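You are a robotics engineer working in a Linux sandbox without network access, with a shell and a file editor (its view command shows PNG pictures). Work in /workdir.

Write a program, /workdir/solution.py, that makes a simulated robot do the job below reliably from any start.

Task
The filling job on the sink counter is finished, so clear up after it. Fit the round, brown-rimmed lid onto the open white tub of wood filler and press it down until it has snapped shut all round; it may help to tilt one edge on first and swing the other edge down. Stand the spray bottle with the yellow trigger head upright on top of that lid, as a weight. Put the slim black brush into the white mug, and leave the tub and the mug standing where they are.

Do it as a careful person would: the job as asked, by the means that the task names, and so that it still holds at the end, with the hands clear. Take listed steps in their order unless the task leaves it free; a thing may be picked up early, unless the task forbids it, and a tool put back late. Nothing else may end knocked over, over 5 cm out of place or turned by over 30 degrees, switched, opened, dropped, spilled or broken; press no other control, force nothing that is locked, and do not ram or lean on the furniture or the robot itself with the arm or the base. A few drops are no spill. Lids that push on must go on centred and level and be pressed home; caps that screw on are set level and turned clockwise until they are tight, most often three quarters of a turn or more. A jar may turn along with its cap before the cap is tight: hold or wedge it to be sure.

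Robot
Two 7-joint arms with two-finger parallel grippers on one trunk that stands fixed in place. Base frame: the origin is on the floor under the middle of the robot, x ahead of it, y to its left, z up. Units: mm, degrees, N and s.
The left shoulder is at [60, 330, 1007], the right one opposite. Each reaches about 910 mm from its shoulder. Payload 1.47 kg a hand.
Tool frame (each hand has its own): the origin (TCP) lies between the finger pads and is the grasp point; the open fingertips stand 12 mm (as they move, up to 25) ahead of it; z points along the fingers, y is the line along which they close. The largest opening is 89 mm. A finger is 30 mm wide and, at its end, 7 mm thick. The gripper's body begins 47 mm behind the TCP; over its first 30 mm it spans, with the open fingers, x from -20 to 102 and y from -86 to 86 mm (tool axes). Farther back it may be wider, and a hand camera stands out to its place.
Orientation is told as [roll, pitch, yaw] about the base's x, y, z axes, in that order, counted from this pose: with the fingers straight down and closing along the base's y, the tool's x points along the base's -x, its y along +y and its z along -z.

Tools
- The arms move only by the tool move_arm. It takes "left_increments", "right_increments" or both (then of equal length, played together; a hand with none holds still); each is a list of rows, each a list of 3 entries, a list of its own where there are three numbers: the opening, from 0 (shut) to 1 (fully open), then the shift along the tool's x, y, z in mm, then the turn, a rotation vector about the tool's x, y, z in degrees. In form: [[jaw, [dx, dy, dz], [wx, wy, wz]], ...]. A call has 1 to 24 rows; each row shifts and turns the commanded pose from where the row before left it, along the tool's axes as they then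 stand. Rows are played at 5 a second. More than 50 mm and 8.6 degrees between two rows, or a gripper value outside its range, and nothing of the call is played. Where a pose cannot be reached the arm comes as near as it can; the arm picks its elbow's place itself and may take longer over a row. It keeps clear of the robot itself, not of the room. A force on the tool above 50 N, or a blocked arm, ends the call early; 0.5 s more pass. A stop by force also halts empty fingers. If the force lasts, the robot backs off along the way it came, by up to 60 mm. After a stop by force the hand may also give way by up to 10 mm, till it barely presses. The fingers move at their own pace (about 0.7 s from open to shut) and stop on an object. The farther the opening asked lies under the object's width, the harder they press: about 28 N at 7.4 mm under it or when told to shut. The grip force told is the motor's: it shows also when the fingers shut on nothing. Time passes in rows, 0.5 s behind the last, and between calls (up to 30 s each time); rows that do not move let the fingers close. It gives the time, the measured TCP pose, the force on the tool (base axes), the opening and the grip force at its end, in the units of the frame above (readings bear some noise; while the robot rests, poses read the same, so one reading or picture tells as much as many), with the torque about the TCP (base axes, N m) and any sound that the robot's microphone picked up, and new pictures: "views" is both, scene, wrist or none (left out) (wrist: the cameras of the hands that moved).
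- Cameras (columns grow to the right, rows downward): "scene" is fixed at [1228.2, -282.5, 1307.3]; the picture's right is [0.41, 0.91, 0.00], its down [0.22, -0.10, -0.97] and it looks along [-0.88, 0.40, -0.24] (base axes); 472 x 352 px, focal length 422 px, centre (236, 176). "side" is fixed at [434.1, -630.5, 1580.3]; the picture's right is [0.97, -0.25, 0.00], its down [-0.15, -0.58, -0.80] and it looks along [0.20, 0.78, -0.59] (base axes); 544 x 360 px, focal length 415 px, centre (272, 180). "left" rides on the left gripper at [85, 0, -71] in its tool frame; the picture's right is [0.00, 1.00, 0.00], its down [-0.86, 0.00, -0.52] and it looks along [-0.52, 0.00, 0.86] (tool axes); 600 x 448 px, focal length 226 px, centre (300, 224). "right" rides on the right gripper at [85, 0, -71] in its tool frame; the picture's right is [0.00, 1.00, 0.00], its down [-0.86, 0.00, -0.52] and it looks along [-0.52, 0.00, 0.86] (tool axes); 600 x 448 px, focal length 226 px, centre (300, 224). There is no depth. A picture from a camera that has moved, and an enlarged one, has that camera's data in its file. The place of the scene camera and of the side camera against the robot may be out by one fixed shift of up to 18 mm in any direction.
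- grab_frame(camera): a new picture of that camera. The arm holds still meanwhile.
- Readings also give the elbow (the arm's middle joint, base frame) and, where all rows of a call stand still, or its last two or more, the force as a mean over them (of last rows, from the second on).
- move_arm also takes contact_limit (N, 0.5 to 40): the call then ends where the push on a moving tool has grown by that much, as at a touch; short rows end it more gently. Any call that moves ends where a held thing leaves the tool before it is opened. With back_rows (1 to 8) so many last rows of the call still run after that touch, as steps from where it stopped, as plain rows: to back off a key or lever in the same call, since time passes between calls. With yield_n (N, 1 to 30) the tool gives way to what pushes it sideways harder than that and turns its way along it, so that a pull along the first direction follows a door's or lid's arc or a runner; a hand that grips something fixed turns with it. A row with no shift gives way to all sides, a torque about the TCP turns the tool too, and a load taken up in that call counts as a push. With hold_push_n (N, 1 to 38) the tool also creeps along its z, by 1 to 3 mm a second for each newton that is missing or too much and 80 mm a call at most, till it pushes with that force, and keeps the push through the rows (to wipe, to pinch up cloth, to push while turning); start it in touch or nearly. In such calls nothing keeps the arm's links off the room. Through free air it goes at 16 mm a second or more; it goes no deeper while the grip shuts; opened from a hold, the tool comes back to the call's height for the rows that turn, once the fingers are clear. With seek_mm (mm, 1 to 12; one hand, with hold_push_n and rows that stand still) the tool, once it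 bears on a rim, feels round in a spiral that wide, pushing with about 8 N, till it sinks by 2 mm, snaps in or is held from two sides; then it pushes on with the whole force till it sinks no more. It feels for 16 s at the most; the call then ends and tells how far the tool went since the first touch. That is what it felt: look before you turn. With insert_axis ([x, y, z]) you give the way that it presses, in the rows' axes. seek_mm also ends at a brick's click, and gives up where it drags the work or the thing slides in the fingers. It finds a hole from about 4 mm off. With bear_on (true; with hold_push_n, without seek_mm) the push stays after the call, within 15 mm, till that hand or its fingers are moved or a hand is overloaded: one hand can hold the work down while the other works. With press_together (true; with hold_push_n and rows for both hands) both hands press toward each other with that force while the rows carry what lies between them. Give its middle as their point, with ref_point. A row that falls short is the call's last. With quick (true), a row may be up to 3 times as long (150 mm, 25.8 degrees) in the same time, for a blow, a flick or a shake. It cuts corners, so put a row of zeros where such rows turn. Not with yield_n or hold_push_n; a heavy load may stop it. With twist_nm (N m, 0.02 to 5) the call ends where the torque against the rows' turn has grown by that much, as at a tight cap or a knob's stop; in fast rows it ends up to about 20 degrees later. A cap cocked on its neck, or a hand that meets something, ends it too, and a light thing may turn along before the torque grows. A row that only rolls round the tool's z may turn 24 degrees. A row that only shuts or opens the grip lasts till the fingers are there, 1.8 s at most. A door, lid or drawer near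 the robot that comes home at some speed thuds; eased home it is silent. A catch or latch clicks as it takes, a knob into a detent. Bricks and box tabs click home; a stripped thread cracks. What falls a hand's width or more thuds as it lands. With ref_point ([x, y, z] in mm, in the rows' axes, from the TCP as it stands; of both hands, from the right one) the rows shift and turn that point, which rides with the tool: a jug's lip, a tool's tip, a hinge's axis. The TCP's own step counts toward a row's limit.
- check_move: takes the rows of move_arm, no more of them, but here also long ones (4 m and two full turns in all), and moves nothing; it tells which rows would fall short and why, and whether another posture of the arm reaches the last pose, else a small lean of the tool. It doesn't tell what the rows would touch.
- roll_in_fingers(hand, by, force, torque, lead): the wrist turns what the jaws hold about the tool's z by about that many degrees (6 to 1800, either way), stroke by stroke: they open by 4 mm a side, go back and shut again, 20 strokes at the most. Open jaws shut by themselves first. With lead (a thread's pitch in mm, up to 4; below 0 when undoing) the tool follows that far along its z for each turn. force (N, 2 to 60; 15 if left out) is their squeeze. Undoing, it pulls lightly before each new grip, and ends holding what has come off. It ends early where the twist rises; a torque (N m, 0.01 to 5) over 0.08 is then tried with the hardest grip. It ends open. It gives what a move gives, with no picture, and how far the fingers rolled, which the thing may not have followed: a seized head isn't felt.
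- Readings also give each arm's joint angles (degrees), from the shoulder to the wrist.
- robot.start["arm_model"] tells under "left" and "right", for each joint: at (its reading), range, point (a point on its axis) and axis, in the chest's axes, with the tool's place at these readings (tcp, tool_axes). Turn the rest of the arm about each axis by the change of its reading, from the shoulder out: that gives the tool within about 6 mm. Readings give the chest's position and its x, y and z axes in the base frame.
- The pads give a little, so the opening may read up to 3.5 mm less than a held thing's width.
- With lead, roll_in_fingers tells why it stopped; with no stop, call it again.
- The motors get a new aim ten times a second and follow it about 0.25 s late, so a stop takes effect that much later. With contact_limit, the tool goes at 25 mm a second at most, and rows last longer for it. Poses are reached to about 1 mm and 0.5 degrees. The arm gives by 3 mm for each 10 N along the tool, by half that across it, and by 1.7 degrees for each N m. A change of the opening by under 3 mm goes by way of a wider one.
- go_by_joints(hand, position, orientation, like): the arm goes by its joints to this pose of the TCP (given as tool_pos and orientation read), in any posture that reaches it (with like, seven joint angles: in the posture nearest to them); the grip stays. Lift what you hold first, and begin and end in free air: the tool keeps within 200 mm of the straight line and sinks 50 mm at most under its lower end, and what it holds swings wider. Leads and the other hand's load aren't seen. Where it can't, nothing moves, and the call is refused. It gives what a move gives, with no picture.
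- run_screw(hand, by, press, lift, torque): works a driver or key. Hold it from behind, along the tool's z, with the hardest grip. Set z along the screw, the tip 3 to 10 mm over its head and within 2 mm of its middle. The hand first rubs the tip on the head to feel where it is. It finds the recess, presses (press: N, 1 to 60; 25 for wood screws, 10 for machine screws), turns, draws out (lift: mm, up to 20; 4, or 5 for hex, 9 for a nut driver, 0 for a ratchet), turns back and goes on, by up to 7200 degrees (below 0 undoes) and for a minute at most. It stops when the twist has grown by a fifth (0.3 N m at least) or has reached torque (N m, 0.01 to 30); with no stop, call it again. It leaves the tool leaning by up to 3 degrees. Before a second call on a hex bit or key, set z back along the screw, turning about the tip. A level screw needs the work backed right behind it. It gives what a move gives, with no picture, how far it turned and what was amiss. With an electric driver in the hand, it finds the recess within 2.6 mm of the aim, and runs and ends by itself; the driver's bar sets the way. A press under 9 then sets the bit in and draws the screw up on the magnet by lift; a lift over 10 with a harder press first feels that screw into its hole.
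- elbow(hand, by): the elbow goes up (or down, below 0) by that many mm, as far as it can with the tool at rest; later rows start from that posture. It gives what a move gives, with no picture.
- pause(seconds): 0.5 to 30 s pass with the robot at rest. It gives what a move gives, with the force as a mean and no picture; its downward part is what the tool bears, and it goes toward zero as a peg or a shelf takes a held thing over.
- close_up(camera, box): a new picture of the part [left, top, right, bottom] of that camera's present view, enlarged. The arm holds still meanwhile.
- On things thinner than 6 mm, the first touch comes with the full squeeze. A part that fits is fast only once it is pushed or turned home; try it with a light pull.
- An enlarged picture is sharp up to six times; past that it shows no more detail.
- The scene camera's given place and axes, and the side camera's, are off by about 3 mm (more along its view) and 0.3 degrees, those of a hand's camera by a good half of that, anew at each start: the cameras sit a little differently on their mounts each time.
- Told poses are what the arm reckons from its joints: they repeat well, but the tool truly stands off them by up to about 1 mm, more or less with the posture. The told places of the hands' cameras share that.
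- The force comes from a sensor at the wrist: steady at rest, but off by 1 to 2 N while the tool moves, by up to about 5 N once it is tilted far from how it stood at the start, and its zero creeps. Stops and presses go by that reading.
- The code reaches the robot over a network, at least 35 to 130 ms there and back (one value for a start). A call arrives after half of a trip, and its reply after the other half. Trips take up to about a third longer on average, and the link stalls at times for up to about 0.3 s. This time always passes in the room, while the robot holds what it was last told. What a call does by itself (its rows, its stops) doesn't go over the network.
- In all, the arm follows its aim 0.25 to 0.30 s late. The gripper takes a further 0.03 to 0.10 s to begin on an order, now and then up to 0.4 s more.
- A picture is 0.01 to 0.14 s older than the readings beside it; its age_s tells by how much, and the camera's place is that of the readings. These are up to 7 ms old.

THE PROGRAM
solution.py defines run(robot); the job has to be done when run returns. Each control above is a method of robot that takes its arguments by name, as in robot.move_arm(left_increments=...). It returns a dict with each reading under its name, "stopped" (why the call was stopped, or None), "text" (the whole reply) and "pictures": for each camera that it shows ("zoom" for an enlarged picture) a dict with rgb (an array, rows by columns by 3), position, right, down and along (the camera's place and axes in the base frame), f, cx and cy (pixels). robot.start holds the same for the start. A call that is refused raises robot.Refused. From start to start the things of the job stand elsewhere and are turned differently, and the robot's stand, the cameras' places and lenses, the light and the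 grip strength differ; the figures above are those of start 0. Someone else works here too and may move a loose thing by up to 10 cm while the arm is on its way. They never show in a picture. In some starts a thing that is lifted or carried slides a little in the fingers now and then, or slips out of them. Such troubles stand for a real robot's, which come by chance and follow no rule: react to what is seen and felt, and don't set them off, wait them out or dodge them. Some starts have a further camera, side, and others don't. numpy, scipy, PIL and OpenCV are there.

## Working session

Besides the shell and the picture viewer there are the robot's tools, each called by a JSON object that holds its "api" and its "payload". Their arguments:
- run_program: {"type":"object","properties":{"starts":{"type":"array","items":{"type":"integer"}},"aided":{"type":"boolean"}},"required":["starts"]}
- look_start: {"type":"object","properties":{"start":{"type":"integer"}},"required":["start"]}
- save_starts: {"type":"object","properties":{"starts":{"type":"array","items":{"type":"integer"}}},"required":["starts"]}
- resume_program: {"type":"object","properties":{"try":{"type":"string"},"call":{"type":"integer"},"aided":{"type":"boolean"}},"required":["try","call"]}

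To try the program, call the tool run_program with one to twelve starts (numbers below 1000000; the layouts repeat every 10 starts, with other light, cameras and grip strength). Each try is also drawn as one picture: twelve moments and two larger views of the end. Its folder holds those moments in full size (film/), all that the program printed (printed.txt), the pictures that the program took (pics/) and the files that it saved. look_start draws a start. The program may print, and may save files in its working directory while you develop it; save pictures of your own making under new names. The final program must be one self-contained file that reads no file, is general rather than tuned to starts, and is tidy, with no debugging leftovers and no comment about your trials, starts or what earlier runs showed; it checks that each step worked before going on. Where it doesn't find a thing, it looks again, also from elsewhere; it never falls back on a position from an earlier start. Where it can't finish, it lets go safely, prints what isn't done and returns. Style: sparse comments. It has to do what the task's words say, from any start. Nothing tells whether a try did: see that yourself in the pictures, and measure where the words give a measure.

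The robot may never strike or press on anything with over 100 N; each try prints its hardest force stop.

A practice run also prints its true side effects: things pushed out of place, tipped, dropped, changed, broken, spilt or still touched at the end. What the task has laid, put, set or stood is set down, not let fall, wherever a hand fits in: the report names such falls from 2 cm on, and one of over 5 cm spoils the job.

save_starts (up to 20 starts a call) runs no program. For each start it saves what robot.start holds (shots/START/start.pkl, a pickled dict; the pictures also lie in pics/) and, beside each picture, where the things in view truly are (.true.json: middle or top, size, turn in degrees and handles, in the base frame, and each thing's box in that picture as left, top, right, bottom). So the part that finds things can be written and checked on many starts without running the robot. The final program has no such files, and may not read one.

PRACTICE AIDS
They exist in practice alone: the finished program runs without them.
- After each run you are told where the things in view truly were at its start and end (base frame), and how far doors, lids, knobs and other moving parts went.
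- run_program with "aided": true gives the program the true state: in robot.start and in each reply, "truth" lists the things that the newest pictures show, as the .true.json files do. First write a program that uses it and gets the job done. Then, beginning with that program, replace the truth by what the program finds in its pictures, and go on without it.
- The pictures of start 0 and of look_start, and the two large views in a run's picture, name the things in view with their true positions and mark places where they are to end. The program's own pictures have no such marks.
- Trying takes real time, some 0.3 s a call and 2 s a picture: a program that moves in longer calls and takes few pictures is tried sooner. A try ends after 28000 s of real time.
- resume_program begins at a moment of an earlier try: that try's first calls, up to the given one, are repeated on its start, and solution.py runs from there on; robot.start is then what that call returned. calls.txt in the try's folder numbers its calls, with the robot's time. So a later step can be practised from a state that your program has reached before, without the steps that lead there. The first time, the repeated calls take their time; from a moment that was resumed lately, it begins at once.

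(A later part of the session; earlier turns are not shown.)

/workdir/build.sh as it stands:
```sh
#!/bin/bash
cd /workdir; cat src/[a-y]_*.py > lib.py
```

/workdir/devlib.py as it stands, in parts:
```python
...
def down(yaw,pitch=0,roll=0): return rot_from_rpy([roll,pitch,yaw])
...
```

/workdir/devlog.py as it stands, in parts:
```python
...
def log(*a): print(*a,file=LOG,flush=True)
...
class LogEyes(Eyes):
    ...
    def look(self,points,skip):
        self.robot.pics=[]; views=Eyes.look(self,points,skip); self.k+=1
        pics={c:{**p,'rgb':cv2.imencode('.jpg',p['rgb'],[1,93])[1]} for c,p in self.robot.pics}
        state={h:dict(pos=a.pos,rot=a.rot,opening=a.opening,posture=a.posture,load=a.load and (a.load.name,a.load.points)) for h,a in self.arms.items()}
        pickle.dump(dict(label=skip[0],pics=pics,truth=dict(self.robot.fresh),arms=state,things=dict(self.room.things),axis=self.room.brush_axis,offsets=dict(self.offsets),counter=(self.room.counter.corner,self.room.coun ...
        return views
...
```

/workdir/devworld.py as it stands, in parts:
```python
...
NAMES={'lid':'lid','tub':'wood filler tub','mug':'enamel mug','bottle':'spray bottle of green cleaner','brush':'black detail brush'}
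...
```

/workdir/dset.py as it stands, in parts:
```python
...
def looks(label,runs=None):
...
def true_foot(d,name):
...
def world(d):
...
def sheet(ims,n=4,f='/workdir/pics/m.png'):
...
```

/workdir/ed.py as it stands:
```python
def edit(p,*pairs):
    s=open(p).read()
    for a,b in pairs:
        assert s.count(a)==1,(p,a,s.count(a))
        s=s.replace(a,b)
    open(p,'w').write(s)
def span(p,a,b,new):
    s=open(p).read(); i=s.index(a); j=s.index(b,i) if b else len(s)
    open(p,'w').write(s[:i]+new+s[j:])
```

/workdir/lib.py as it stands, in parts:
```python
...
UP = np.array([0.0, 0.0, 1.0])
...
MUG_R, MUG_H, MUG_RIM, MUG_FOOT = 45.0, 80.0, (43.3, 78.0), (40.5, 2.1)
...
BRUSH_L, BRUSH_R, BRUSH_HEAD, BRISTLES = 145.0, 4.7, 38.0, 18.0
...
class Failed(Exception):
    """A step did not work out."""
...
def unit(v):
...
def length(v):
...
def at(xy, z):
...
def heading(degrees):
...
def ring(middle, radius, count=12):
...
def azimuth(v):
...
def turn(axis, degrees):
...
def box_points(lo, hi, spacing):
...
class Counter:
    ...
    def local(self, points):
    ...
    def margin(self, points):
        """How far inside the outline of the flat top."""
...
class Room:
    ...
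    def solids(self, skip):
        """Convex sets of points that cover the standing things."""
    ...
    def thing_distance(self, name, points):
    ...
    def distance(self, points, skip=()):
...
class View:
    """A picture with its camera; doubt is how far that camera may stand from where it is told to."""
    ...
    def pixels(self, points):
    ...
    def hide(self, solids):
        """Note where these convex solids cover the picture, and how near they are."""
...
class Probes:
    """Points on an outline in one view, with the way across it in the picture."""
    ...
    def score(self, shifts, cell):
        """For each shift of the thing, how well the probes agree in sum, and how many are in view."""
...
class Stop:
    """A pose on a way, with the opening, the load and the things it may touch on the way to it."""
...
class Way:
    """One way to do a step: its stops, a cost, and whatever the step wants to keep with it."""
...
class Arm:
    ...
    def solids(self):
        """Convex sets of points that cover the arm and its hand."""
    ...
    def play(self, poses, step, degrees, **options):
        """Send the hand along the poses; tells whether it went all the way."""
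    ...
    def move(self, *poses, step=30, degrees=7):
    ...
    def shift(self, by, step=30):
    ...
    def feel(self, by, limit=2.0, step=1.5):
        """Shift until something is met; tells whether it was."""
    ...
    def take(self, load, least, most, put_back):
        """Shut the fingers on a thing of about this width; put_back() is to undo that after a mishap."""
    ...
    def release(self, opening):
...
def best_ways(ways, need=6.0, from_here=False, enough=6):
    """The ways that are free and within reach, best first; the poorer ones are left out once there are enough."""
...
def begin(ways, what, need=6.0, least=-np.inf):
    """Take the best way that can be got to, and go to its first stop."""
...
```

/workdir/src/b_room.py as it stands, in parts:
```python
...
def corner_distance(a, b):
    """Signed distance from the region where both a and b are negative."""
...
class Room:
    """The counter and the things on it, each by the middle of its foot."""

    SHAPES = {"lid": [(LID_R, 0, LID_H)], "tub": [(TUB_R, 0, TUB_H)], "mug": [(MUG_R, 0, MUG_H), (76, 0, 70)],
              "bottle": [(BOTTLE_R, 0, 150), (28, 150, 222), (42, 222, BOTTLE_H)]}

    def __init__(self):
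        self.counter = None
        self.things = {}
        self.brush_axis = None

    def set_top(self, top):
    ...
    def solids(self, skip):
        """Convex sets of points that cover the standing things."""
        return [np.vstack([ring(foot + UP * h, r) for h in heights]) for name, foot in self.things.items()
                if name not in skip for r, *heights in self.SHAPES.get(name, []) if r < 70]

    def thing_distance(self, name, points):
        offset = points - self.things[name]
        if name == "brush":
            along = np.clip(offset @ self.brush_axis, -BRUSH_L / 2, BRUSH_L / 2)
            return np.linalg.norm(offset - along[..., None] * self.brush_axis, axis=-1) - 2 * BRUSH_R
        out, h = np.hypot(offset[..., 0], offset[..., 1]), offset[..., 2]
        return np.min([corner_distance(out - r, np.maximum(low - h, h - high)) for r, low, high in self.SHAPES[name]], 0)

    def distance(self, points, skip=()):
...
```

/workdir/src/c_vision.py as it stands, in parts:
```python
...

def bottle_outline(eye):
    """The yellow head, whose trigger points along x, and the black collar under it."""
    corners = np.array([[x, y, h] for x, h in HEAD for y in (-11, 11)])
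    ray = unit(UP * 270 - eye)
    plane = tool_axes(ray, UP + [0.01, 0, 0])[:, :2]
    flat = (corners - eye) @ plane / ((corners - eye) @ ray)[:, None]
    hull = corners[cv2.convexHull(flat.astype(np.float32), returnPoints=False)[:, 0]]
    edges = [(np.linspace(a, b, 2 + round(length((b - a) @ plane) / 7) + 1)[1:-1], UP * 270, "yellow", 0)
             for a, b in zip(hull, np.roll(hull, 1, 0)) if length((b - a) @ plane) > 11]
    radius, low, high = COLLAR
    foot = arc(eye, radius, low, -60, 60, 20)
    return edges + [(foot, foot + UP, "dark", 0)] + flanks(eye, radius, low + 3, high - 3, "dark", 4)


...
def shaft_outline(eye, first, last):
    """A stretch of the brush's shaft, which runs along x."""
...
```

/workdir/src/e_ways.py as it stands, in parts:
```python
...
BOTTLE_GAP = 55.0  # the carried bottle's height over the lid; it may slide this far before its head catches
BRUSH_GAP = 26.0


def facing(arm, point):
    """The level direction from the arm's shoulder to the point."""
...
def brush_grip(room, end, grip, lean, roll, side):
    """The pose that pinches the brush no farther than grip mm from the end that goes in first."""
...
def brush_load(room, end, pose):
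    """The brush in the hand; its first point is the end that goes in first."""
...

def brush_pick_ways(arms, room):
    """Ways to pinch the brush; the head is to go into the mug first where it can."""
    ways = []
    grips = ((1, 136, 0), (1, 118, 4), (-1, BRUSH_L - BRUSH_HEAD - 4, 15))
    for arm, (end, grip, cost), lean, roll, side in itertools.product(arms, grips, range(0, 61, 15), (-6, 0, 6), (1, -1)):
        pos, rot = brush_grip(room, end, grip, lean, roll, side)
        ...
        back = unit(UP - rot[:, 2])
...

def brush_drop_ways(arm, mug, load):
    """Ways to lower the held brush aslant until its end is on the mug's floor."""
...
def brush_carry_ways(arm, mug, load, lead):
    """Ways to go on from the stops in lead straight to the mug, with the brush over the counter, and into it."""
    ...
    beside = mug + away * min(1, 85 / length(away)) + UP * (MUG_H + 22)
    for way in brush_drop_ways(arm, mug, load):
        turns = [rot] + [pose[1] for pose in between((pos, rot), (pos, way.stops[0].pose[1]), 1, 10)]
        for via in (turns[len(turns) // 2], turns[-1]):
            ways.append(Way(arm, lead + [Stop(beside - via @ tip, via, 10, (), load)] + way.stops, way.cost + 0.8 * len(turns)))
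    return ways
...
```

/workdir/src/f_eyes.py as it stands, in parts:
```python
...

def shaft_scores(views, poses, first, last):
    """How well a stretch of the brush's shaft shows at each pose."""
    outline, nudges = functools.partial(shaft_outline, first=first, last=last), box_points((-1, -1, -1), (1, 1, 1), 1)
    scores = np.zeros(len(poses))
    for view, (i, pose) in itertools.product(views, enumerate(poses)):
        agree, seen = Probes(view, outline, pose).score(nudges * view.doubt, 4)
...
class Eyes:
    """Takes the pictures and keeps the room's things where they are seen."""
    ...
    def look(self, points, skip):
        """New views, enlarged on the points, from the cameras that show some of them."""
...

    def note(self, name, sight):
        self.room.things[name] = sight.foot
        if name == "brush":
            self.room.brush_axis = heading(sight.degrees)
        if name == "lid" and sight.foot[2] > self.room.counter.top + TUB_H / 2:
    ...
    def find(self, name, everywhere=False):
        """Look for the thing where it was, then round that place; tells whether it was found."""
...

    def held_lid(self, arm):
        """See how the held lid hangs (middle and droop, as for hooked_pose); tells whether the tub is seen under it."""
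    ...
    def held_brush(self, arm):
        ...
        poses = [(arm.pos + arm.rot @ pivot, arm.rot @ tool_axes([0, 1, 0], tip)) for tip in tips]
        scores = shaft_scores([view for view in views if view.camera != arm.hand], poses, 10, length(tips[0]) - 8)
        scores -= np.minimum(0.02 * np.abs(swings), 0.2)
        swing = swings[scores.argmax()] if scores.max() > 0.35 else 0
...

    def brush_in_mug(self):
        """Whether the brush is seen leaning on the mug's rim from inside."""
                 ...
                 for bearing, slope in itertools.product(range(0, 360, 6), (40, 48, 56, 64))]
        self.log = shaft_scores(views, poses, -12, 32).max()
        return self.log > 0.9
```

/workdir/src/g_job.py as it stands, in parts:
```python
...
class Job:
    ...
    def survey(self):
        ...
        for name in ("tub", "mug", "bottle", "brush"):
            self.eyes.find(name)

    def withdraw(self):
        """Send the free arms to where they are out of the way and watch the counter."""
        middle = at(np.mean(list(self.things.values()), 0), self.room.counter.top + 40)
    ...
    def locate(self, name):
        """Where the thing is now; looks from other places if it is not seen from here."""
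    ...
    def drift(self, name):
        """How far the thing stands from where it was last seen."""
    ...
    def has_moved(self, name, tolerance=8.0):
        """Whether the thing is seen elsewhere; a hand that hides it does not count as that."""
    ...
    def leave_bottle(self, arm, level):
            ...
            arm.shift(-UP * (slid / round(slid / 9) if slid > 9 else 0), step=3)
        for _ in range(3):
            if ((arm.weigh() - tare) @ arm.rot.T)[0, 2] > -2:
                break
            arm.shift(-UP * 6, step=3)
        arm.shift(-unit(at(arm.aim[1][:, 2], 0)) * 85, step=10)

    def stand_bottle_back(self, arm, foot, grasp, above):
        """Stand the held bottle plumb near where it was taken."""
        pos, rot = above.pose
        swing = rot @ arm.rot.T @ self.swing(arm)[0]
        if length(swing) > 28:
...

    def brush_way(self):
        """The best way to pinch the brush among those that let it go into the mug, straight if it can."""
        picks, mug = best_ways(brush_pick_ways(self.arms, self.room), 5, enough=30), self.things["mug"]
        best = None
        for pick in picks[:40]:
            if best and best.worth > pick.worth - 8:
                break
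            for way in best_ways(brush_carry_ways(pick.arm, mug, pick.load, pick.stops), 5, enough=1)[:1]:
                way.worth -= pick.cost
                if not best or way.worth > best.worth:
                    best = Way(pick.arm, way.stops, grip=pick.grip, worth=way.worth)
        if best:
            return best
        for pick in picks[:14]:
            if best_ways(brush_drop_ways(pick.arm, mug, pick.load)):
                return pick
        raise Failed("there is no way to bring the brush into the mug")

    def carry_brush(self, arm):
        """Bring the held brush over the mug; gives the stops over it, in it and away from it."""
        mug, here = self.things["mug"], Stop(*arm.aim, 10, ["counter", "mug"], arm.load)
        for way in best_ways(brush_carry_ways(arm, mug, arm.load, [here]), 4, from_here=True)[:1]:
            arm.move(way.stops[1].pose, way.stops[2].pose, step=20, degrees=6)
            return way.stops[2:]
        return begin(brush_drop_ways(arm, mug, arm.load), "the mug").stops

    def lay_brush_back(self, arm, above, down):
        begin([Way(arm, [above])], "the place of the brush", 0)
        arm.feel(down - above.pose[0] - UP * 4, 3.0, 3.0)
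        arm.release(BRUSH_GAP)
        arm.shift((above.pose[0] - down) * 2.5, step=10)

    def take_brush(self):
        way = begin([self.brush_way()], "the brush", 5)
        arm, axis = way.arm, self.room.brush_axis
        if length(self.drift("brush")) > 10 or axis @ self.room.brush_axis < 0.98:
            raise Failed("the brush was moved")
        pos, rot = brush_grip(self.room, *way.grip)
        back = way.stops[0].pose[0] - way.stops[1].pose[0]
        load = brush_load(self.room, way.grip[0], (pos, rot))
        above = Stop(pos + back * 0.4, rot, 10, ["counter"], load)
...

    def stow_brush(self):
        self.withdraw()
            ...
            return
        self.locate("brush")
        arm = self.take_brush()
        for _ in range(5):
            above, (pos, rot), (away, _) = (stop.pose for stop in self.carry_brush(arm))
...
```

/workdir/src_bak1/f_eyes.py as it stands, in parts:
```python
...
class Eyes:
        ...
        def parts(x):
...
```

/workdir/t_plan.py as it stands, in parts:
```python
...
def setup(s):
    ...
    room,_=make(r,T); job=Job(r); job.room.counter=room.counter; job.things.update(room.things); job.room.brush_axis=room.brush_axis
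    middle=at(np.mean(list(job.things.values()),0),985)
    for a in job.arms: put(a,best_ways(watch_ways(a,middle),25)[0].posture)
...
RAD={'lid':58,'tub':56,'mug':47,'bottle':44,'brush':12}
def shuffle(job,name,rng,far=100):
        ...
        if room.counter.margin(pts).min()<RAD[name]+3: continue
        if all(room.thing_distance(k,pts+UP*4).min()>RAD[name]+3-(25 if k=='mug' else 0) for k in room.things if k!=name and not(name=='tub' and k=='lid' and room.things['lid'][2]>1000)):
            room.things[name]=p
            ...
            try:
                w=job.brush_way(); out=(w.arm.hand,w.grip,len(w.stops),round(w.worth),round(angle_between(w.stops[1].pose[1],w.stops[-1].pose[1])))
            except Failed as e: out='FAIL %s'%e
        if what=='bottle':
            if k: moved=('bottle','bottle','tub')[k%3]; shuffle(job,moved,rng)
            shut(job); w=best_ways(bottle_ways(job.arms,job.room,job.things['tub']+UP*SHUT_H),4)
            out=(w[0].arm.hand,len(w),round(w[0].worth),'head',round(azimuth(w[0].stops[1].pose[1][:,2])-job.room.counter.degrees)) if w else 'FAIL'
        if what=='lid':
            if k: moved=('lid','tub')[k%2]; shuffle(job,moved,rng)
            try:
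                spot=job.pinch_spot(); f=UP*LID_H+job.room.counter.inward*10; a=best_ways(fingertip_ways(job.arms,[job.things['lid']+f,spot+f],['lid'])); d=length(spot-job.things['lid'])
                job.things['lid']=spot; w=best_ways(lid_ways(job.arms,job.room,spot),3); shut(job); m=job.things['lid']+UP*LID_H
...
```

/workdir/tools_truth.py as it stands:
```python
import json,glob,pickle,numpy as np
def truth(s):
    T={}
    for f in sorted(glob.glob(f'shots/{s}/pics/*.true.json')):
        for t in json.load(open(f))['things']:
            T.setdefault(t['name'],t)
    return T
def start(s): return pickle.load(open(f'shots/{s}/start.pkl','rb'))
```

View /workdir/pics/m.png

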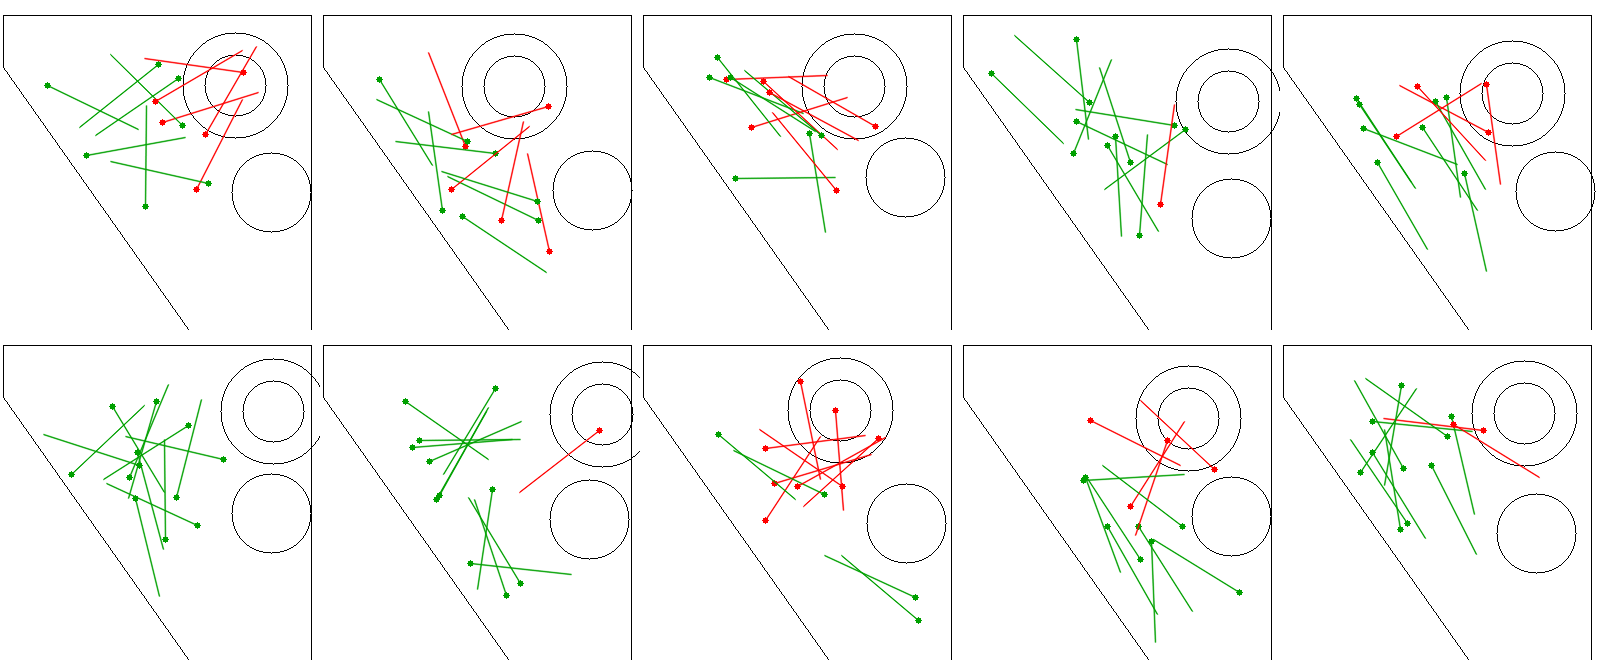

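```bash
cd /workdir && python - <<'E'
from ed import *
span('src/e_ways.py','def brush_pick_ways(','def brush_drop_ways(','''def brush_pick_ways(arms, room, grips):
    """Ways to pinch the brush and lift it; a grip is the end that goes first, how far from it, and a cost."""
    ways = []
    for arm, (end, grip, cost), lean, roll, side in itertools.product(arms, grips, range(0, 61, 15), (-6, 0, 6), (1, -1)):
        pos, rot = brush_grip(room, end, grip, lean, roll, side)
        load = brush_load(room, end, (pos, rot))
        back = unit(UP - rot[:, 2])
        stops = [Stop(pos + back * 55, rot, BRUSH_GAP), Stop(pos, rot, BRUSH_GAP, ["brush", "counter"]),
                 Stop(pos + back * 25, rot, 10, ["counter", "mug", "tub", "wall"], load)]
        cost += 0.15 * abs(lean - 15) + 2 * abs(roll)
        ways.append(Way(arm, stops, cost, grip=(end, grip, lean, roll, side), load=load))
    return ways


def brush_shift_ways(room, pick):
    """Ways to go on from a pick and lay the brush down in the open."""
    (pos, rot), lifted, ways = pick.stops[1].pose, pick.stops[2].pose[0], []
    for far, bearing in itertools.product((50, 90, 130), range(0, 360, 30)):
        by = heading(bearing) * far
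        points = pos + by + pick.load.points @ rot.T
        free = min(room.distance(points, ("brush", "counter")).min(), 2 * room.counter.margin(points).min(), 90)
        stops = [Stop(lifted + by, rot, 10, ["mug", "tub"], pick.load), Stop(pos + by, rot, 10, ["counter"], pick.load)]
        if free > 30:
            ways.append(Way(pick.arm, pick.stops + stops, 0.05 * far - 0.5 * free, grip=pick.grip, by=by))
    return ways


''')
edit('src/e_ways.py',('BRUSH_GAP = 26.0\n','''BRUSH_GAP = 26.0
END_GRIPS = ((1, 136, 0), (1, 118, 4), (-1, BRUSH_L - BRUSH_HEAD - 4, 15))  # the head goes in first where it can
ANY_GRIPS = END_GRIPS + ((1, 90, 0), (1, 60, 0), (-1, 15, 4), (-1, 45, 0), (-1, 75, 0))
'''),
('lead + [Stop(beside - via @ tip, via, 10, (), load)] + way.stops','lead + [rise, Stop(beside - via @ tip, via, 10, (), load)] + way.stops'),
('''    for way in brush_drop_ways(arm, mug, load):
        turns''','''    rise = Stop(pos + UP * max(0, mug[2] + (70 if length(away) > 90 else MUG_H + 10) - (pos + rot @ tip)[2]), rot, 10, ["mug"], load)
    for way in brush_drop_ways(arm, mug, load):
        turns'''))
span('src/g_job.py','    def brush_way(self):','    def stow_brush(self):','''    def brush_way(self):
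        """The best way to pinch the brush and take it straight into the mug, or None."""
        best = None
        for pick in best_ways(brush_pick_ways(self.arms, self.room, END_GRIPS), 5, enough=30)[:40]:
            if best and best.worth > pick.worth - 20:
                break
            for way in best_ways(brush_carry_ways(pick.arm, self.things["mug"], pick.load, pick.stops), 5, enough=1)[:1]:
                way.grip, way.worth = pick.grip, way.worth - pick.cost
                best = way if not best or way.worth > best.worth else best
        return best

    def lay_brush(self, arm, above, down):
        """Lay the held brush on the counter, with the hand going from the stop above to the place down."""
        if length(arm.aim[0] - above.pose[0]) > 1:
            begin([Way(arm, [above])], "a place for the brush", 0)
        arm.feel(down - above.pose[0] - UP * 4, 3.0, 3.0)
        arm.release(BRUSH_GAP)
        arm.shift((above.pose[0] - down) * 2.5, step=10)

    def take_brush(self, way):
        way = begin([way], "the brush", 5)
        arm, axis = way.arm, self.room.brush_axis
        if length(self.drift("brush")) > 10 or axis @ self.room.brush_axis < 0.98:
            raise Failed("the brush was moved")
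        pos, rot = brush_grip(self.room, *way.grip)
        back = way.stops[0].pose[0] - way.stops[1].pose[0]
        load = brush_load(self.room, way.grip[0], (pos, rot))
        above = Stop(pos + back * 0.45, rot, 10, ["counter"], load)
        if arm.play([above.pose], 6, 5, contact_limit=5) and not self.has_moved("brush"):
            if arm.play([(pos + UP * 5, rot)], 5, 5, contact_limit=5) and arm.feel(-UP * 8):
                arm.shift(UP * 1.0)
            if arm.pos[2] < pos[2] + 4 and not self.has_moved("brush"):
                print("brush", way.grip, arm.hand, arm.pos - pos)
                arm.take(load, 4, 13, lambda: self.lay_brush(arm, above, pos))
                del self.things["brush"]
                arm.move(above.pose, step=10)
                return arm
        arm.move((pos + back, rot), step=12)
        raise Failed("the brush did not come between the fingers")

    def shift_brush(self):
        """Take a brush that lies awkwardly out into the open."""
        for pick in best_ways(brush_pick_ways(self.arms, self.room, ANY_GRIPS), 5)[:10]:
            for way in best_ways(brush_shift_ways(self.room, pick), 5, enough=1)[:1]:
                arm = self.take_brush(way)
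                arm.shift(way.by, step=12)
                self.lay_brush(arm, Stop(*arm.aim, 10), arm.aim[0] + way.stops[1].pose[0] - way.stops[2].pose[0])
                return self.withdraw()
        raise Failed("there is no way to take the brush")

    def carry_brush(self, arm):
        """Bring the held brush over the mug; gives the stops over it, in it and away from it."""
        mug, here = self.things["mug"], Stop(*arm.aim, 10, ["counter", "mug", "tub", "wall"], arm.load)
        for way in best_ways(brush_carry_ways(arm, mug, arm.load, [here]), 3, from_here=True)[:1]:
            arm.move(*[stop.pose for stop in way.stops[1:4]], step=20, degrees=6)
            return way.stops[3:]
        arm.shift(UP * 30)
        return begin(brush_drop_ways(arm, mug, arm.load), "the mug").stops

''')
edit('src/g_job.py',('''        self.locate("brush")
        arm = self.take_brush()
''','''        for _ in range(3):
            self.locate("brush")
            way = self.brush_way()
            if way:
                break
            self.shift_brush()
        else:
            raise Failed("there is no way to bring the brush into the mug")
        arm = self.take_brush(way)
'''))
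edit('t_plan.py',("room.thing_distance(k,pts+UP*4).min()>RAD[name]+3-(25 if k=='mug' else 0)","(room.thing_distance(k,pts+UP*4).min() if k=='brush' else np.linalg.norm((pts-room.things[k])[:,:2],axis=1).min()-RAD[k])>RAD[name]+3"),
("""                w=job.brush_way(); out=(""","""                w=job.brush_way()
                if not w:
                    moved2=None
                    for pick in best_ways(brush_pick_ways(job.arms,job.room,ANY_GRIPS),5)[:10]:
                        ws=best_ways(brush_shift_ways(job.room,pick),5,enough=1)
                        if ws: moved2=ws[0].by; break
                    if moved2 is None: raise Failed('no shift %s %s'%(length((job.things['brush']-job.things['mug'])[:2]),job.room.counter.local(job.things['brush']+np.array([[-72],[72]])*job.room.brush_axis)[:,:2].ravel()))
                    print('   shift',moved2); job.things['brush']=job.things['brush']+moved2; w=job.brush_way()
                    if not w: raise Failed('after shift')
                out=("""))
E
./build.sh; export OMP_NUM_THREADS=1; (timeout 570 python t_plan.py brush 7 0 0 5 > /tmp/a.txt 2>&1 &  timeout 570 python t_plan.py brush 7 0 5 10 > /tmp/b.txt 2>&1; wait); cat /tmp/a.txt /tmp/b.txt | cut -c1-120
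```

```text
0   ('left', (-1, 103.0, 30, 0, 1), 8, 27, 94) 4s
0 brush [-116.  360.] ('left', (1, 136, 15, 0, 1), 8, 58, 122) 4s
0 mug [ 18. 473.] ('left', (-1, 103.0, 15, 0, 1), 8, 36, 109) 3s
0 brush [-178.  446.] ('right', (1, 136, 15, 0, -1), 8, 55, 149) 4s
0 brush [-124.  353.] ('right', (1, 136, 0, 0, -1), 8, 52, 155) 13s
   shift [-43.  25.   0.]
0 mug [-35. 419.] ('left', (1, 136, 0, 0, -1), 8, 42, 77) 9s
0 brush [-181.  485.] ('left', (1, 136, 15, 0, 1), 8, 59, 117) 4s
1   ('right', (1, 136, 15, 0, 1), 8, 63, 89) 4s
1 brush [-114.  321.] ('right', (1, 136, 30, 0, -1), 8, 51, 135) 26s
1 mug [-133.  467.] ('right', (1, 136, 15, 0, 1), 8, 60, 129) 4s
1 brush [-206.  432.] ('left', (-1, 103.0, 15, 0, -1), 8, 38, 140) 5s
1 brush [-102.  376.] FAIL no shift 102.36784608593575 [-155.  425.  -48.  328.] 5s
1 mug [-39. 494.] ('right', (1, 136, 15, 0, 1), 8, 62, 108) 4s
1 brush [-69. 378.] ('right', (1, 136, 15, 0, -1), 8, 57, 146) 4s
2   ('left', (1, 136, 15, -6, 1), 8, 50, 86) 4s
2 brush [-77. 386.] ('right', (1, 136, 15, 0, -1), 8, 51, 152) 8s
2 mug [ 11. 455.] ('left', (1, 136, 0, 0, -1), 8, 53, 113) 6s
2 brush [-133.  465.] FAIL no shift 79.75372519326535 [-128.  537. -138.  393.] 4s
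2 brush [-123.  345.] ('left', (1, 136, 15, 0, 1), 8, 49, 160) 18s
2 mug [-119.  489.] ('left', (1, 136, 15, -6, 1), 8, 50, 86) 4s
2 brush [-196.  341.] ('left', (1, 136, 15, 0, 1), 8, 67, 89) 4s
3   ('left', (1, 136, 15, 0, -1), 8, 64, 91) 3s
3 brush [-116.  392.] ('left', (1, 136, 15, 0, 1), 8, 62, 101) 4s
3 mug [-41. 494.] ('left', (1, 136, 15, 0, -1), 8, 65, 106) 4s
3 brush [-102.  359.] ('left', (-1, 103.0, 30, 0, -1), 8, 33, 100) 16s
3 brush [-116.  419.] ('left', (-1, 103.0, 15, 0, 1), 8, 36, 139) 8s
3 mug [-69. 436.] ('left', (1, 136, 15, 6, -1), 8, 50, 83) 4s
3 brush [-108.  367.] ('left', (1, 136, 15, 0, -1), 8, 60, 110) 4s
4   ('right', (-1, 103.0, 15, 0, 1), 8, 38, 139) 5s
4 brush [-162.  399.] ('right', (1, 136, 15, 0, -1), 8, 65, 88) 5s
4 mug [ 19. 434.] ('right', (1, 136, 0, 0, 1), 8, 26, 98) 39s
4 brush [-141.  382.] ('right', (1, 136, 15, 0, 1), 8, 59, 124) 4s
4 brush [-181.  396.] ('right', (-1, 103.0, 15, 0, 1), 8, 38, 127) 4s
4 mug [-80. 445.] ('right', (-1, 103.0, 15, 0, 1), 8, 36, 139) 3s
4 brush [-156.  396.] ('right', (-1, 103.0, 15, 0, -1), 8, 37, 112) 6s
5   ('left', (1, 136, 0, 0, -1), 8, 63, 74) 2s
5 brush [-123.  456.] ('left', (1, 136, 15, 0, -1), 8, 58, 142) 3s
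5 mug [-27. 512.] ('right', (-1, 103.0, 15, 0, 1), 8, 32, 176) 36s
5 brush [-178.  468.] ('left', (-1, 103.0, 15, 0, -1), 8, 35, 112) 11s
5 brush [-115.  438.] ('left', (-1, 103.0, 15, 0, 1), 8, 34, 112) 4s
5 mug [-40. 423.] ('left', (-1, 103.0, 15, 0, 1), 8, 35, 151) 14s
5 brush [-125.  393.] ('left', (1, 136, 0, 0, -1), 8, 46, 84) 6s
6   ('left', (1, 118, 0, 0, -1), 8, 33, 91) 22s
6 brush [-97. 450.] ('left', (1, 136, 0, 0, -1), 8, 48, 120) 3s
6 mug [ -4. 491.] ('left', (-1, 103.0, 15, 0, -1), 8, 40, 109) 10s
6 brush [-72. 338.] ('left', (1, 136, 30, 0, 1), 8, 48, 133) 14s
6 brush [-136.  308.] ('left', (1, 136, 30, 0, -1), 8, 47, 149) 18s
6 mug [-46. 440.] ('left', (1, 136, 15, -6, 1), 8, 37, 103) 4s
6 brush [-201.  342.] ('left', (1, 136, 15, 0, -1), 8, 62, 101) 3s
7   ('right', (1, 136, 60, 0, 1), 8, 31, 112) 4s
7 brush [-37. 407.] ('left', (1, 136, 60, 0, 1), 8, 30, 146) 4s
7 mug [-21. 438.] ('right', (1, 136, 60, 0, 1), 8, 29, 119) 5s
7 brush [-106.  287.] ('left', (-1, 103.0, 15, 0, -1), 8, 38, 128) 4s
7 brush [-149.  377.] ('left', (-1, 103.0, 15, 0, 1), 8, 37, 139) 6s
7 mug [ -6. 456.] ('right', (1, 136, 60, 0, 1), 8, 24, 153) 4s
7 brush [-102.  249.] ('right', (1, 136, 15, 0, 1), 8, 59, 111) 4s
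8   ('right', (1, 136, 30, 0, -1), 8, 45, 101) 4s
8 brush [-62. 275.] ('left', (1, 136, 30, 0, 1), 8, 33, 83) 4s
8 mug [ 10. 493.] ('right', (1, 136, 30, 0, -1), 8, 45, 101) 4s
8 brush [-47. 388.] FAIL no shift 86.13620024179808 [  21.  412. -114.  363.] 4s
8 brush [-123.  353.] ('left', (1, 136, 15, 0, -1), 8, 56, 113) 4s
8 mug [ 10. 513.] ('right', (1, 136, 30, 0, -1), 8, 42, 122) 4s
8 brush [-48. 251.] ('right', (1, 136, 15, 0, 1), 8, 57, 155) 4s
9   ('right', (1, 136, 0, 0, -1), 8, 54, 89) 9s
9 brush [-165.  340.] ('left', (1, 136, 15, 0, -1), 8, 65, 97) 4s
9 mug [ 16. 445.] ('right', (1, 136, 0, 0, -1), 8, 49, 129) 6s
9 brush [-84. 378.] ('left', (1, 136, 15, 0, -1), 8, 59, 132) 4s
9 brush [-78. 319.] ('right', (1, 136, 60, 0, 1), 8, 26, 121) 5s
9 mug [  3. 523.] ('left', (1, 136, 0, 0, -1), 8, 54, 89) 8s
9 brush [-148.  309.] ('right', (1, 136, 15, 0, -1), 8, 58, 156) 4s
```

```bash
cd /workdir && cat > t_handle.py <<'E'
from dset import *
import sys
ims=[]
for run in ['runs/035_start36','runs/035_start21','runs/035_start4']:
    f=next(looks('mug',[run])); d=load(f); t=d['truth'][NAMES['mug']]; print(t)
    for c,p in d['pics'].items():
        v=View(p,c); v.eye=v.eye-d['offsets'].get(c,0); foot=true_foot(d,'mug'); im=p['rgb'].copy(); h=heading(t['yaw'])
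        for r in (45,55,65,75):
            for z in (20,30,40,50,60,70): cv2.circle(im,tuple(np.int32(v.pixels(foot+h*r+UP*z))),1,(255,0,0),-1)
        ims.append(cv2.resize(im,(400,300),interpolation=cv2.INTER_AREA))
sheet(ims,4)
E
python t_handle.py
```

```text
{'name': 'enamel mug', 'centre': [771.0, -32.0, 985.0], 'size': [118.0, 86.0, 80.0], 'yaw': 100.0, 'tilt': 0, 'foot_top_z': [945.0, 1025.0], 'handles': [[761.0, 24.0, 996.0]]}
{'name': 'enamel mug', 'centre': [723.0, -1.0, 985.0], 'size': [118.0, 86.0, 80.0], 'yaw': -45.0, 'tilt': 0, 'foot_top_z': [945.0, 1025.0], 'handles': [[763.0, -41.0, 996.0]]}
{'name': 'enamel mug', 'centre': [560.0, -524.0, 985.0], 'size': [118.0, 86.0, 80.0], 'yaw': -90.0, 'tilt': 0, 'foot_top_z': [945.0, 1025.0], 'handles': [[560.0, -581.0, 996.0]]}
```

View /workdir/pics/m.png

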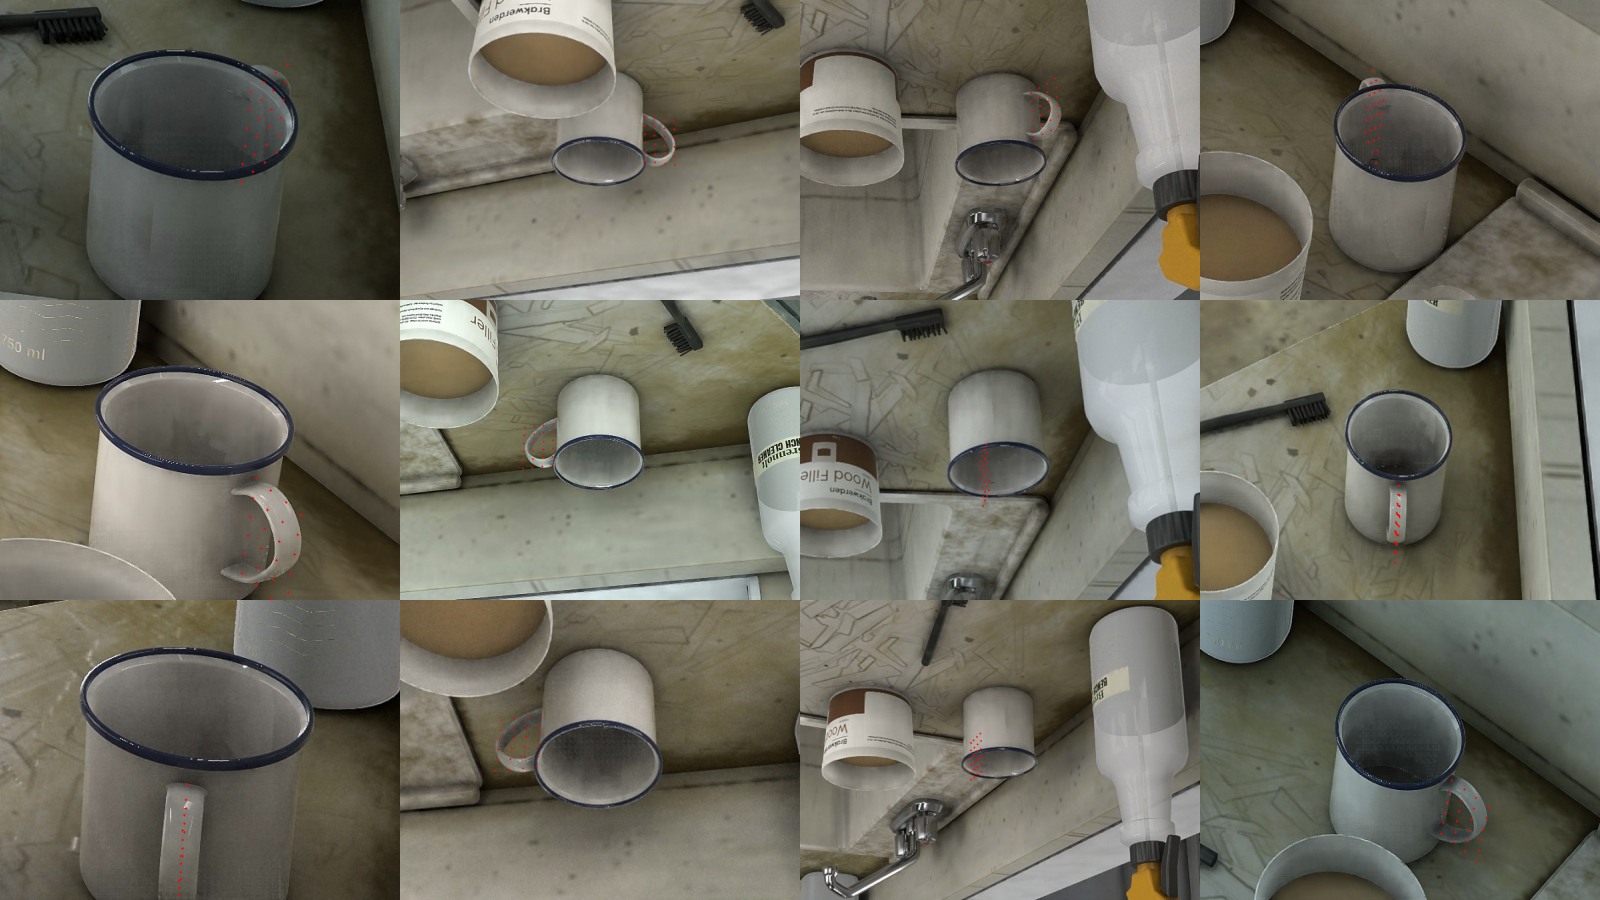

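```bash
cd /workdir && cat > t_handle.py <<'E'
from dset import *
import sys,time
def handle_outline(eye):
    angles = np.radians(np.arange(-70, 71, 14))
    out = np.stack([np.cos(angles), 0 * angles, np.sin(angles)], 1)
    bow, across = [48, 0, 46] + out * 23, unit(np.cross(eye, np.cross(out, [0, 1, 0])))
    return [(bow, bow + across * side, "light", 4.0) for side in (1, -1)]
def scores(views,poses,outline):
    nudges=box_points((-1, -1, -1), (1, 1, 1), 1); s=np.zeros(len(poses))
    for view,(i,pose) in itertools.product(views,enumerate(poses)):
        agree,seen=Probes(view,outline,pose).score(nudges*view.doubt*.7,4); s[i]+=(agree-.2*seen).max()
    return s
for run in sorted(glob.glob('runs/0[23][56]_*')):
  fs=list(looks('mug',[run]))
  for f in fs[:2]:
    d=load(f); t=d['truth'].get(NAMES['mug'])
    if not t or 'offsets' not in d: continue
    room,arms=world(d); room.things['mug']=d['things']['mug']; vs=[]
    for c,p in d['pics'].items():
        v=View(p,c,2. if c in HANDS else 4.); v.eye=v.eye-d['offsets'].get(c,0); v.hide(arms[0].solids()+arms[1].solids()+room.solids(())); vs.append(v)
    B=np.arange(0,360,10); out=[]
    for use in (vs,[v for v in vs if v.camera!='side']):
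        s=scores(use,[(room.things['mug'],turn(UP,b)) for b in B],handle_outline); b=B[s.argmax()]; far=np.abs((B-b+180)%360-180)>25
        out.append('%4d %.2f %.2f'%((b-t['yaw']+180)%360-180,s.max(),s[far].max()))
    print(run[5:],f[-7:-4],t['yaw'],out,round(length(room.things['mug']-true_foot(d,'mug'))))
E
OMP_NUM_THREADS=1 python t_handle.py
```

```text
025_start20 002 -45.0 ['  -5 0.82 -0.04', '  -5 0.66 0.03'] 2
025_start20 032 -45.0 ['  -5 0.55 -0.07', '   5 0.55 0.07'] 1
025_start21 002 -45.0 ['   5 0.60 -0.01', '   5 0.60 0.07'] 3
026_start21 002 -45.0 ['   5 0.65 -0.01', '   5 0.65 0.04'] 3
026_start21 047 -32.0 ['  32 0.20 0.18', '  42 0.20 0.11'] 124
026_start22 002 -45.0 ['   5 0.46 -0.03', '   5 0.36 0.07'] 3
026_start22 028 -45.0 ['   5 0.12 -0.02', '   5 0.11 0.06'] 2
026_start24 002 -90.0 ['   0 0.78 -0.02', '   0 0.30 -0.02'] 5
026_start24 034 -90.0 ['   0 0.46 0.06', ' -10 0.03 -0.00'] 4
026_start27 002 -42.0 ['   2 0.97 0.13', '   2 0.82 0.10'] 3
026_start27 211 12.0 ['   8 0.24 0.19', '  38 0.16 0.13'] 21
026_start33 002 87.0 ['   3 0.89 0.00', '   3 0.71 0.03'] 3
026_start33 028 87.0 ['   3 0.39 0.05', '   3 0.22 0.07'] 1
026_start35 002 89.0 ['   1 1.44 0.08', '   1 1.27 0.11'] 4
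026_start35 028 91.0 [' -31 0.09 0.06', '  89 0.01 0.00'] 62
035_start10 002 -45.0 ['  -5 0.49 0.12', '  -5 0.48 0.14'] 4
035_start10 038 -45.0 ['   5 0.26 0.14', '   5 0.23 0.17'] 2
035_start2 002 -45.0 ['   5 0.26 -0.04', '   5 0.26 0.05'] 2
035_start2 031 -45.0 ['   5 0.17 0.11', '  55 0.21 0.17'] 1
035_start21 002 -45.0 ['   5 0.62 -0.01', '   5 0.62 0.05'] 3
035_start21 034 -45.0 ['   5 0.55 0.02', '   5 0.55 0.10'] 1
035_start27 002 -42.0 ['   2 1.01 0.13', '   2 0.89 0.10'] 4
035_start27 037 -42.0 ['   2 0.92 -0.13', '   2 0.81 -0.05'] 4
035_start36 002 100.0 ['   0 1.27 0.13', '   0 1.09 0.09'] 3
035_start36 029 100.0 ['   0 1.02 0.06', '   0 0.84 0.06'] 2
035_start4 002 -90.0 ['   0 0.60 -0.03', '   0 0.12 0.01'] 1
035_start4 031 -90.0 ['   0 0.38 -0.05', ' -10 0.00 -0.02'] 0
```

```bash
cd /workdir && python - <<'E'
from ed import *
edit('src/b_room.py',
('"mug": [(MUG_R, 0, MUG_H), (76, 0, 70)],','"mug": [(MUG_R, 0, MUG_H)],'),
('        self.brush_axis = None\n','        self.brush_axis = self.handle = None  # the ways that the brush\'s head and the mug\'s handle point\n'),
(''' for r, *heights in self.SHAPES.get(name, []) if r < 70]''',''' for r, *heights in self.SHAPES.get(name, [])]'''),
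('''        out, h = np.hypot(offset[..., 0], offset[..., 1]), offset[..., 2]
        return np.min([corner_distance(out - r, np.maximum(low - h, h - high)) for r, low, high in self.SHAPES[name]], 0)
''','''        parts = [(offset, *shape) for shape in self.SHAPES[name]]
        if name == "mug":
            parts.append((offset, 76, 0, 72) if self.handle is None else (offset - self.handle * 56, 22, 0, 72))
        return np.min([corner_distance(np.hypot(p[..., 0], p[..., 1]) - r, np.maximum(low - p[..., 2], p[..., 2] - high))
                       for p, r, low, high in parts], 0)
'''))
edit('src/c_vision.py',('''def bottle_outline(eye):''','''def handle_outline(eye):
    """The mug's handle, which points along x."""
    out = np.array([turn([0, 1, 0], angle)[:, 0] for angle in range(-70, 71, 14)])
    bow, across = [48, 0, 46] + out * 23, unit(np.cross(eye, np.cross(out, [0, 1, 0])))
    return [(bow, bow + across * side, "light", 4.0) for side in (1, -1)]


def bottle_outline(eye):'''))
edit('src/f_eyes.py',('''def shaft_scores(views, poses, first, last):
    """How well a stretch of the brush's shaft shows at each pose."""
    outline, nudges = functools.partial(shaft_outline, first=first, last=last), box_points((-1, -1, -1), (1, 1, 1), 1)
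    scores = np.zeros(len(poses))
''','''def pose_scores(views, outline, poses):
    """How well the outline shows at each pose."""
    nudges, scores = box_points((-1, -1, -1), (1, 1, 1), 1), np.zeros(len(poses))
'''),
('''        scores = shaft_scores([view for view in views if view.camera != arm.hand], poses, 10, length(tips[0]) - 8)
''','''        views = [view for view in views if view.camera != arm.hand]
        scores = pose_scores(views, lambda eye: shaft_outline(eye, 10, length(tips[0]) - 8), poses)
'''),
('shaft_scores(views, poses, -12, 32).max()','pose_scores(views, lambda eye: shaft_outline(eye, -12, 32), poses).max()'),
('''    def note(self, name, sight):
''','''    def note(self, name, sight):
        if name == "mug" and length(sight.foot - self.room.things["mug"]) > 12:
            self.room.handle = None
'''),
('''    def held_lid(self, arm):''','''    def find_handle(self):
        """Note the way that the mug's handle points, if one way stands out."""
        mug, bearings = self.room.things["mug"], np.arange(0, 360, 10)
        views = self.look(np.vstack([ring(mug + UP * h, 85) for h in (0, MUG_H)]), ())
        scores = pose_scores(views, handle_outline, [(mug, turn(UP, bearing)) for bearing in bearings])
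        if scores.max() > np.roll(scores, -scores.argmax())[3:-2].max() + 0.2:
            self.room.handle = heading(bearings[scores.argmax()])

    def held_lid(self, arm):'''))
edit('src/g_job.py',('''            self.eyes.find(name)

    def withdraw''','''            self.eyes.find(name)
        self.eyes.find_handle()

    def withdraw'''),
('''            return
        for _ in range(3):
            self.locate("brush")
''','''            return
        if self.room.handle is None:
            self.eyes.find_handle()
        for _ in range(3):
            self.locate("brush")
'''))
edit('devlog.py',("label=skip[0],","label=(skip+('handle',))[0],"),
("    def brush_in_mug(self):","""    def find_handle(self):
        Eyes.find_handle(self); log('  handle',self.room.handle is not None and round(azimuth(self.room.handle)),self.robot.T.get(NAMES['mug'],{}).get('yaw'))
    def brush_in_mug(self):"""))
edit('t_plan.py',("    middle=at(np.mean","    job.room.handle=heading(T[NAMES['mug']]['yaw'])\n    middle=at(np.mean"))
E
./build.sh; export OMP_NUM_THREADS=1; (timeout 570 python t_plan.py brush 7 0 0 10 > /tmp/a.txt 2>&1 &  (timeout 250 python t_plan.py bottle 10 0 0 10 > /tmp/b.txt 2>&1; timeout 300 python t_plan.py lid 7 0 0 10 > /tmp/c.txt 2>&1); wait); wc -l /tmp/[abc].txt; grep "FAIL\|shift" /tmp/a.txt; grep  "FAIL\|^[0-9]   " /tmp/b.txt;  grep  "FAIL\|^[0-9]   " /tmp/c.txt
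```

```text
  65 /tmp/a.txt
  41 /tmp/b.txt
  33 /tmp/c.txt
 139 total
   shift [-45. -78.   0.]
6 brush [-52. 201.] FAIL after shift 187s
8 brush [-85. 405.] FAIL no shift 85.81590372313282 [-116.  469.  -53.  340.] 5s
0   ('left', 50, 55, 'head', 64) 5s
1   ('right', 46, 55, 'head', 118) 6s
2   ('left', 51, 55, 'head', 61) 6s
2 bottle [-169.  472.] FAIL 5s
3   ('right', 42, 44, 'head', 120) 5s
3 bottle [-172.  476.] FAIL 5s
4   ('right', 51, 56, 'head', 46) 6s
0   (105, [('right', 52), ('left', 65), ('right', 66)]) 7s
1   (56, [('right', 52), ('left', 65), ('right', 67)]) 7s
2   (80, [('right', 52), ('left', 65), ('right', 68)]) 7s
3   (50, [('right', 53), ('left', 65), ('right', 71)]) 6s
4   (153, [('right', 52), ('right', 52), ('right', 74)]) 17s
```

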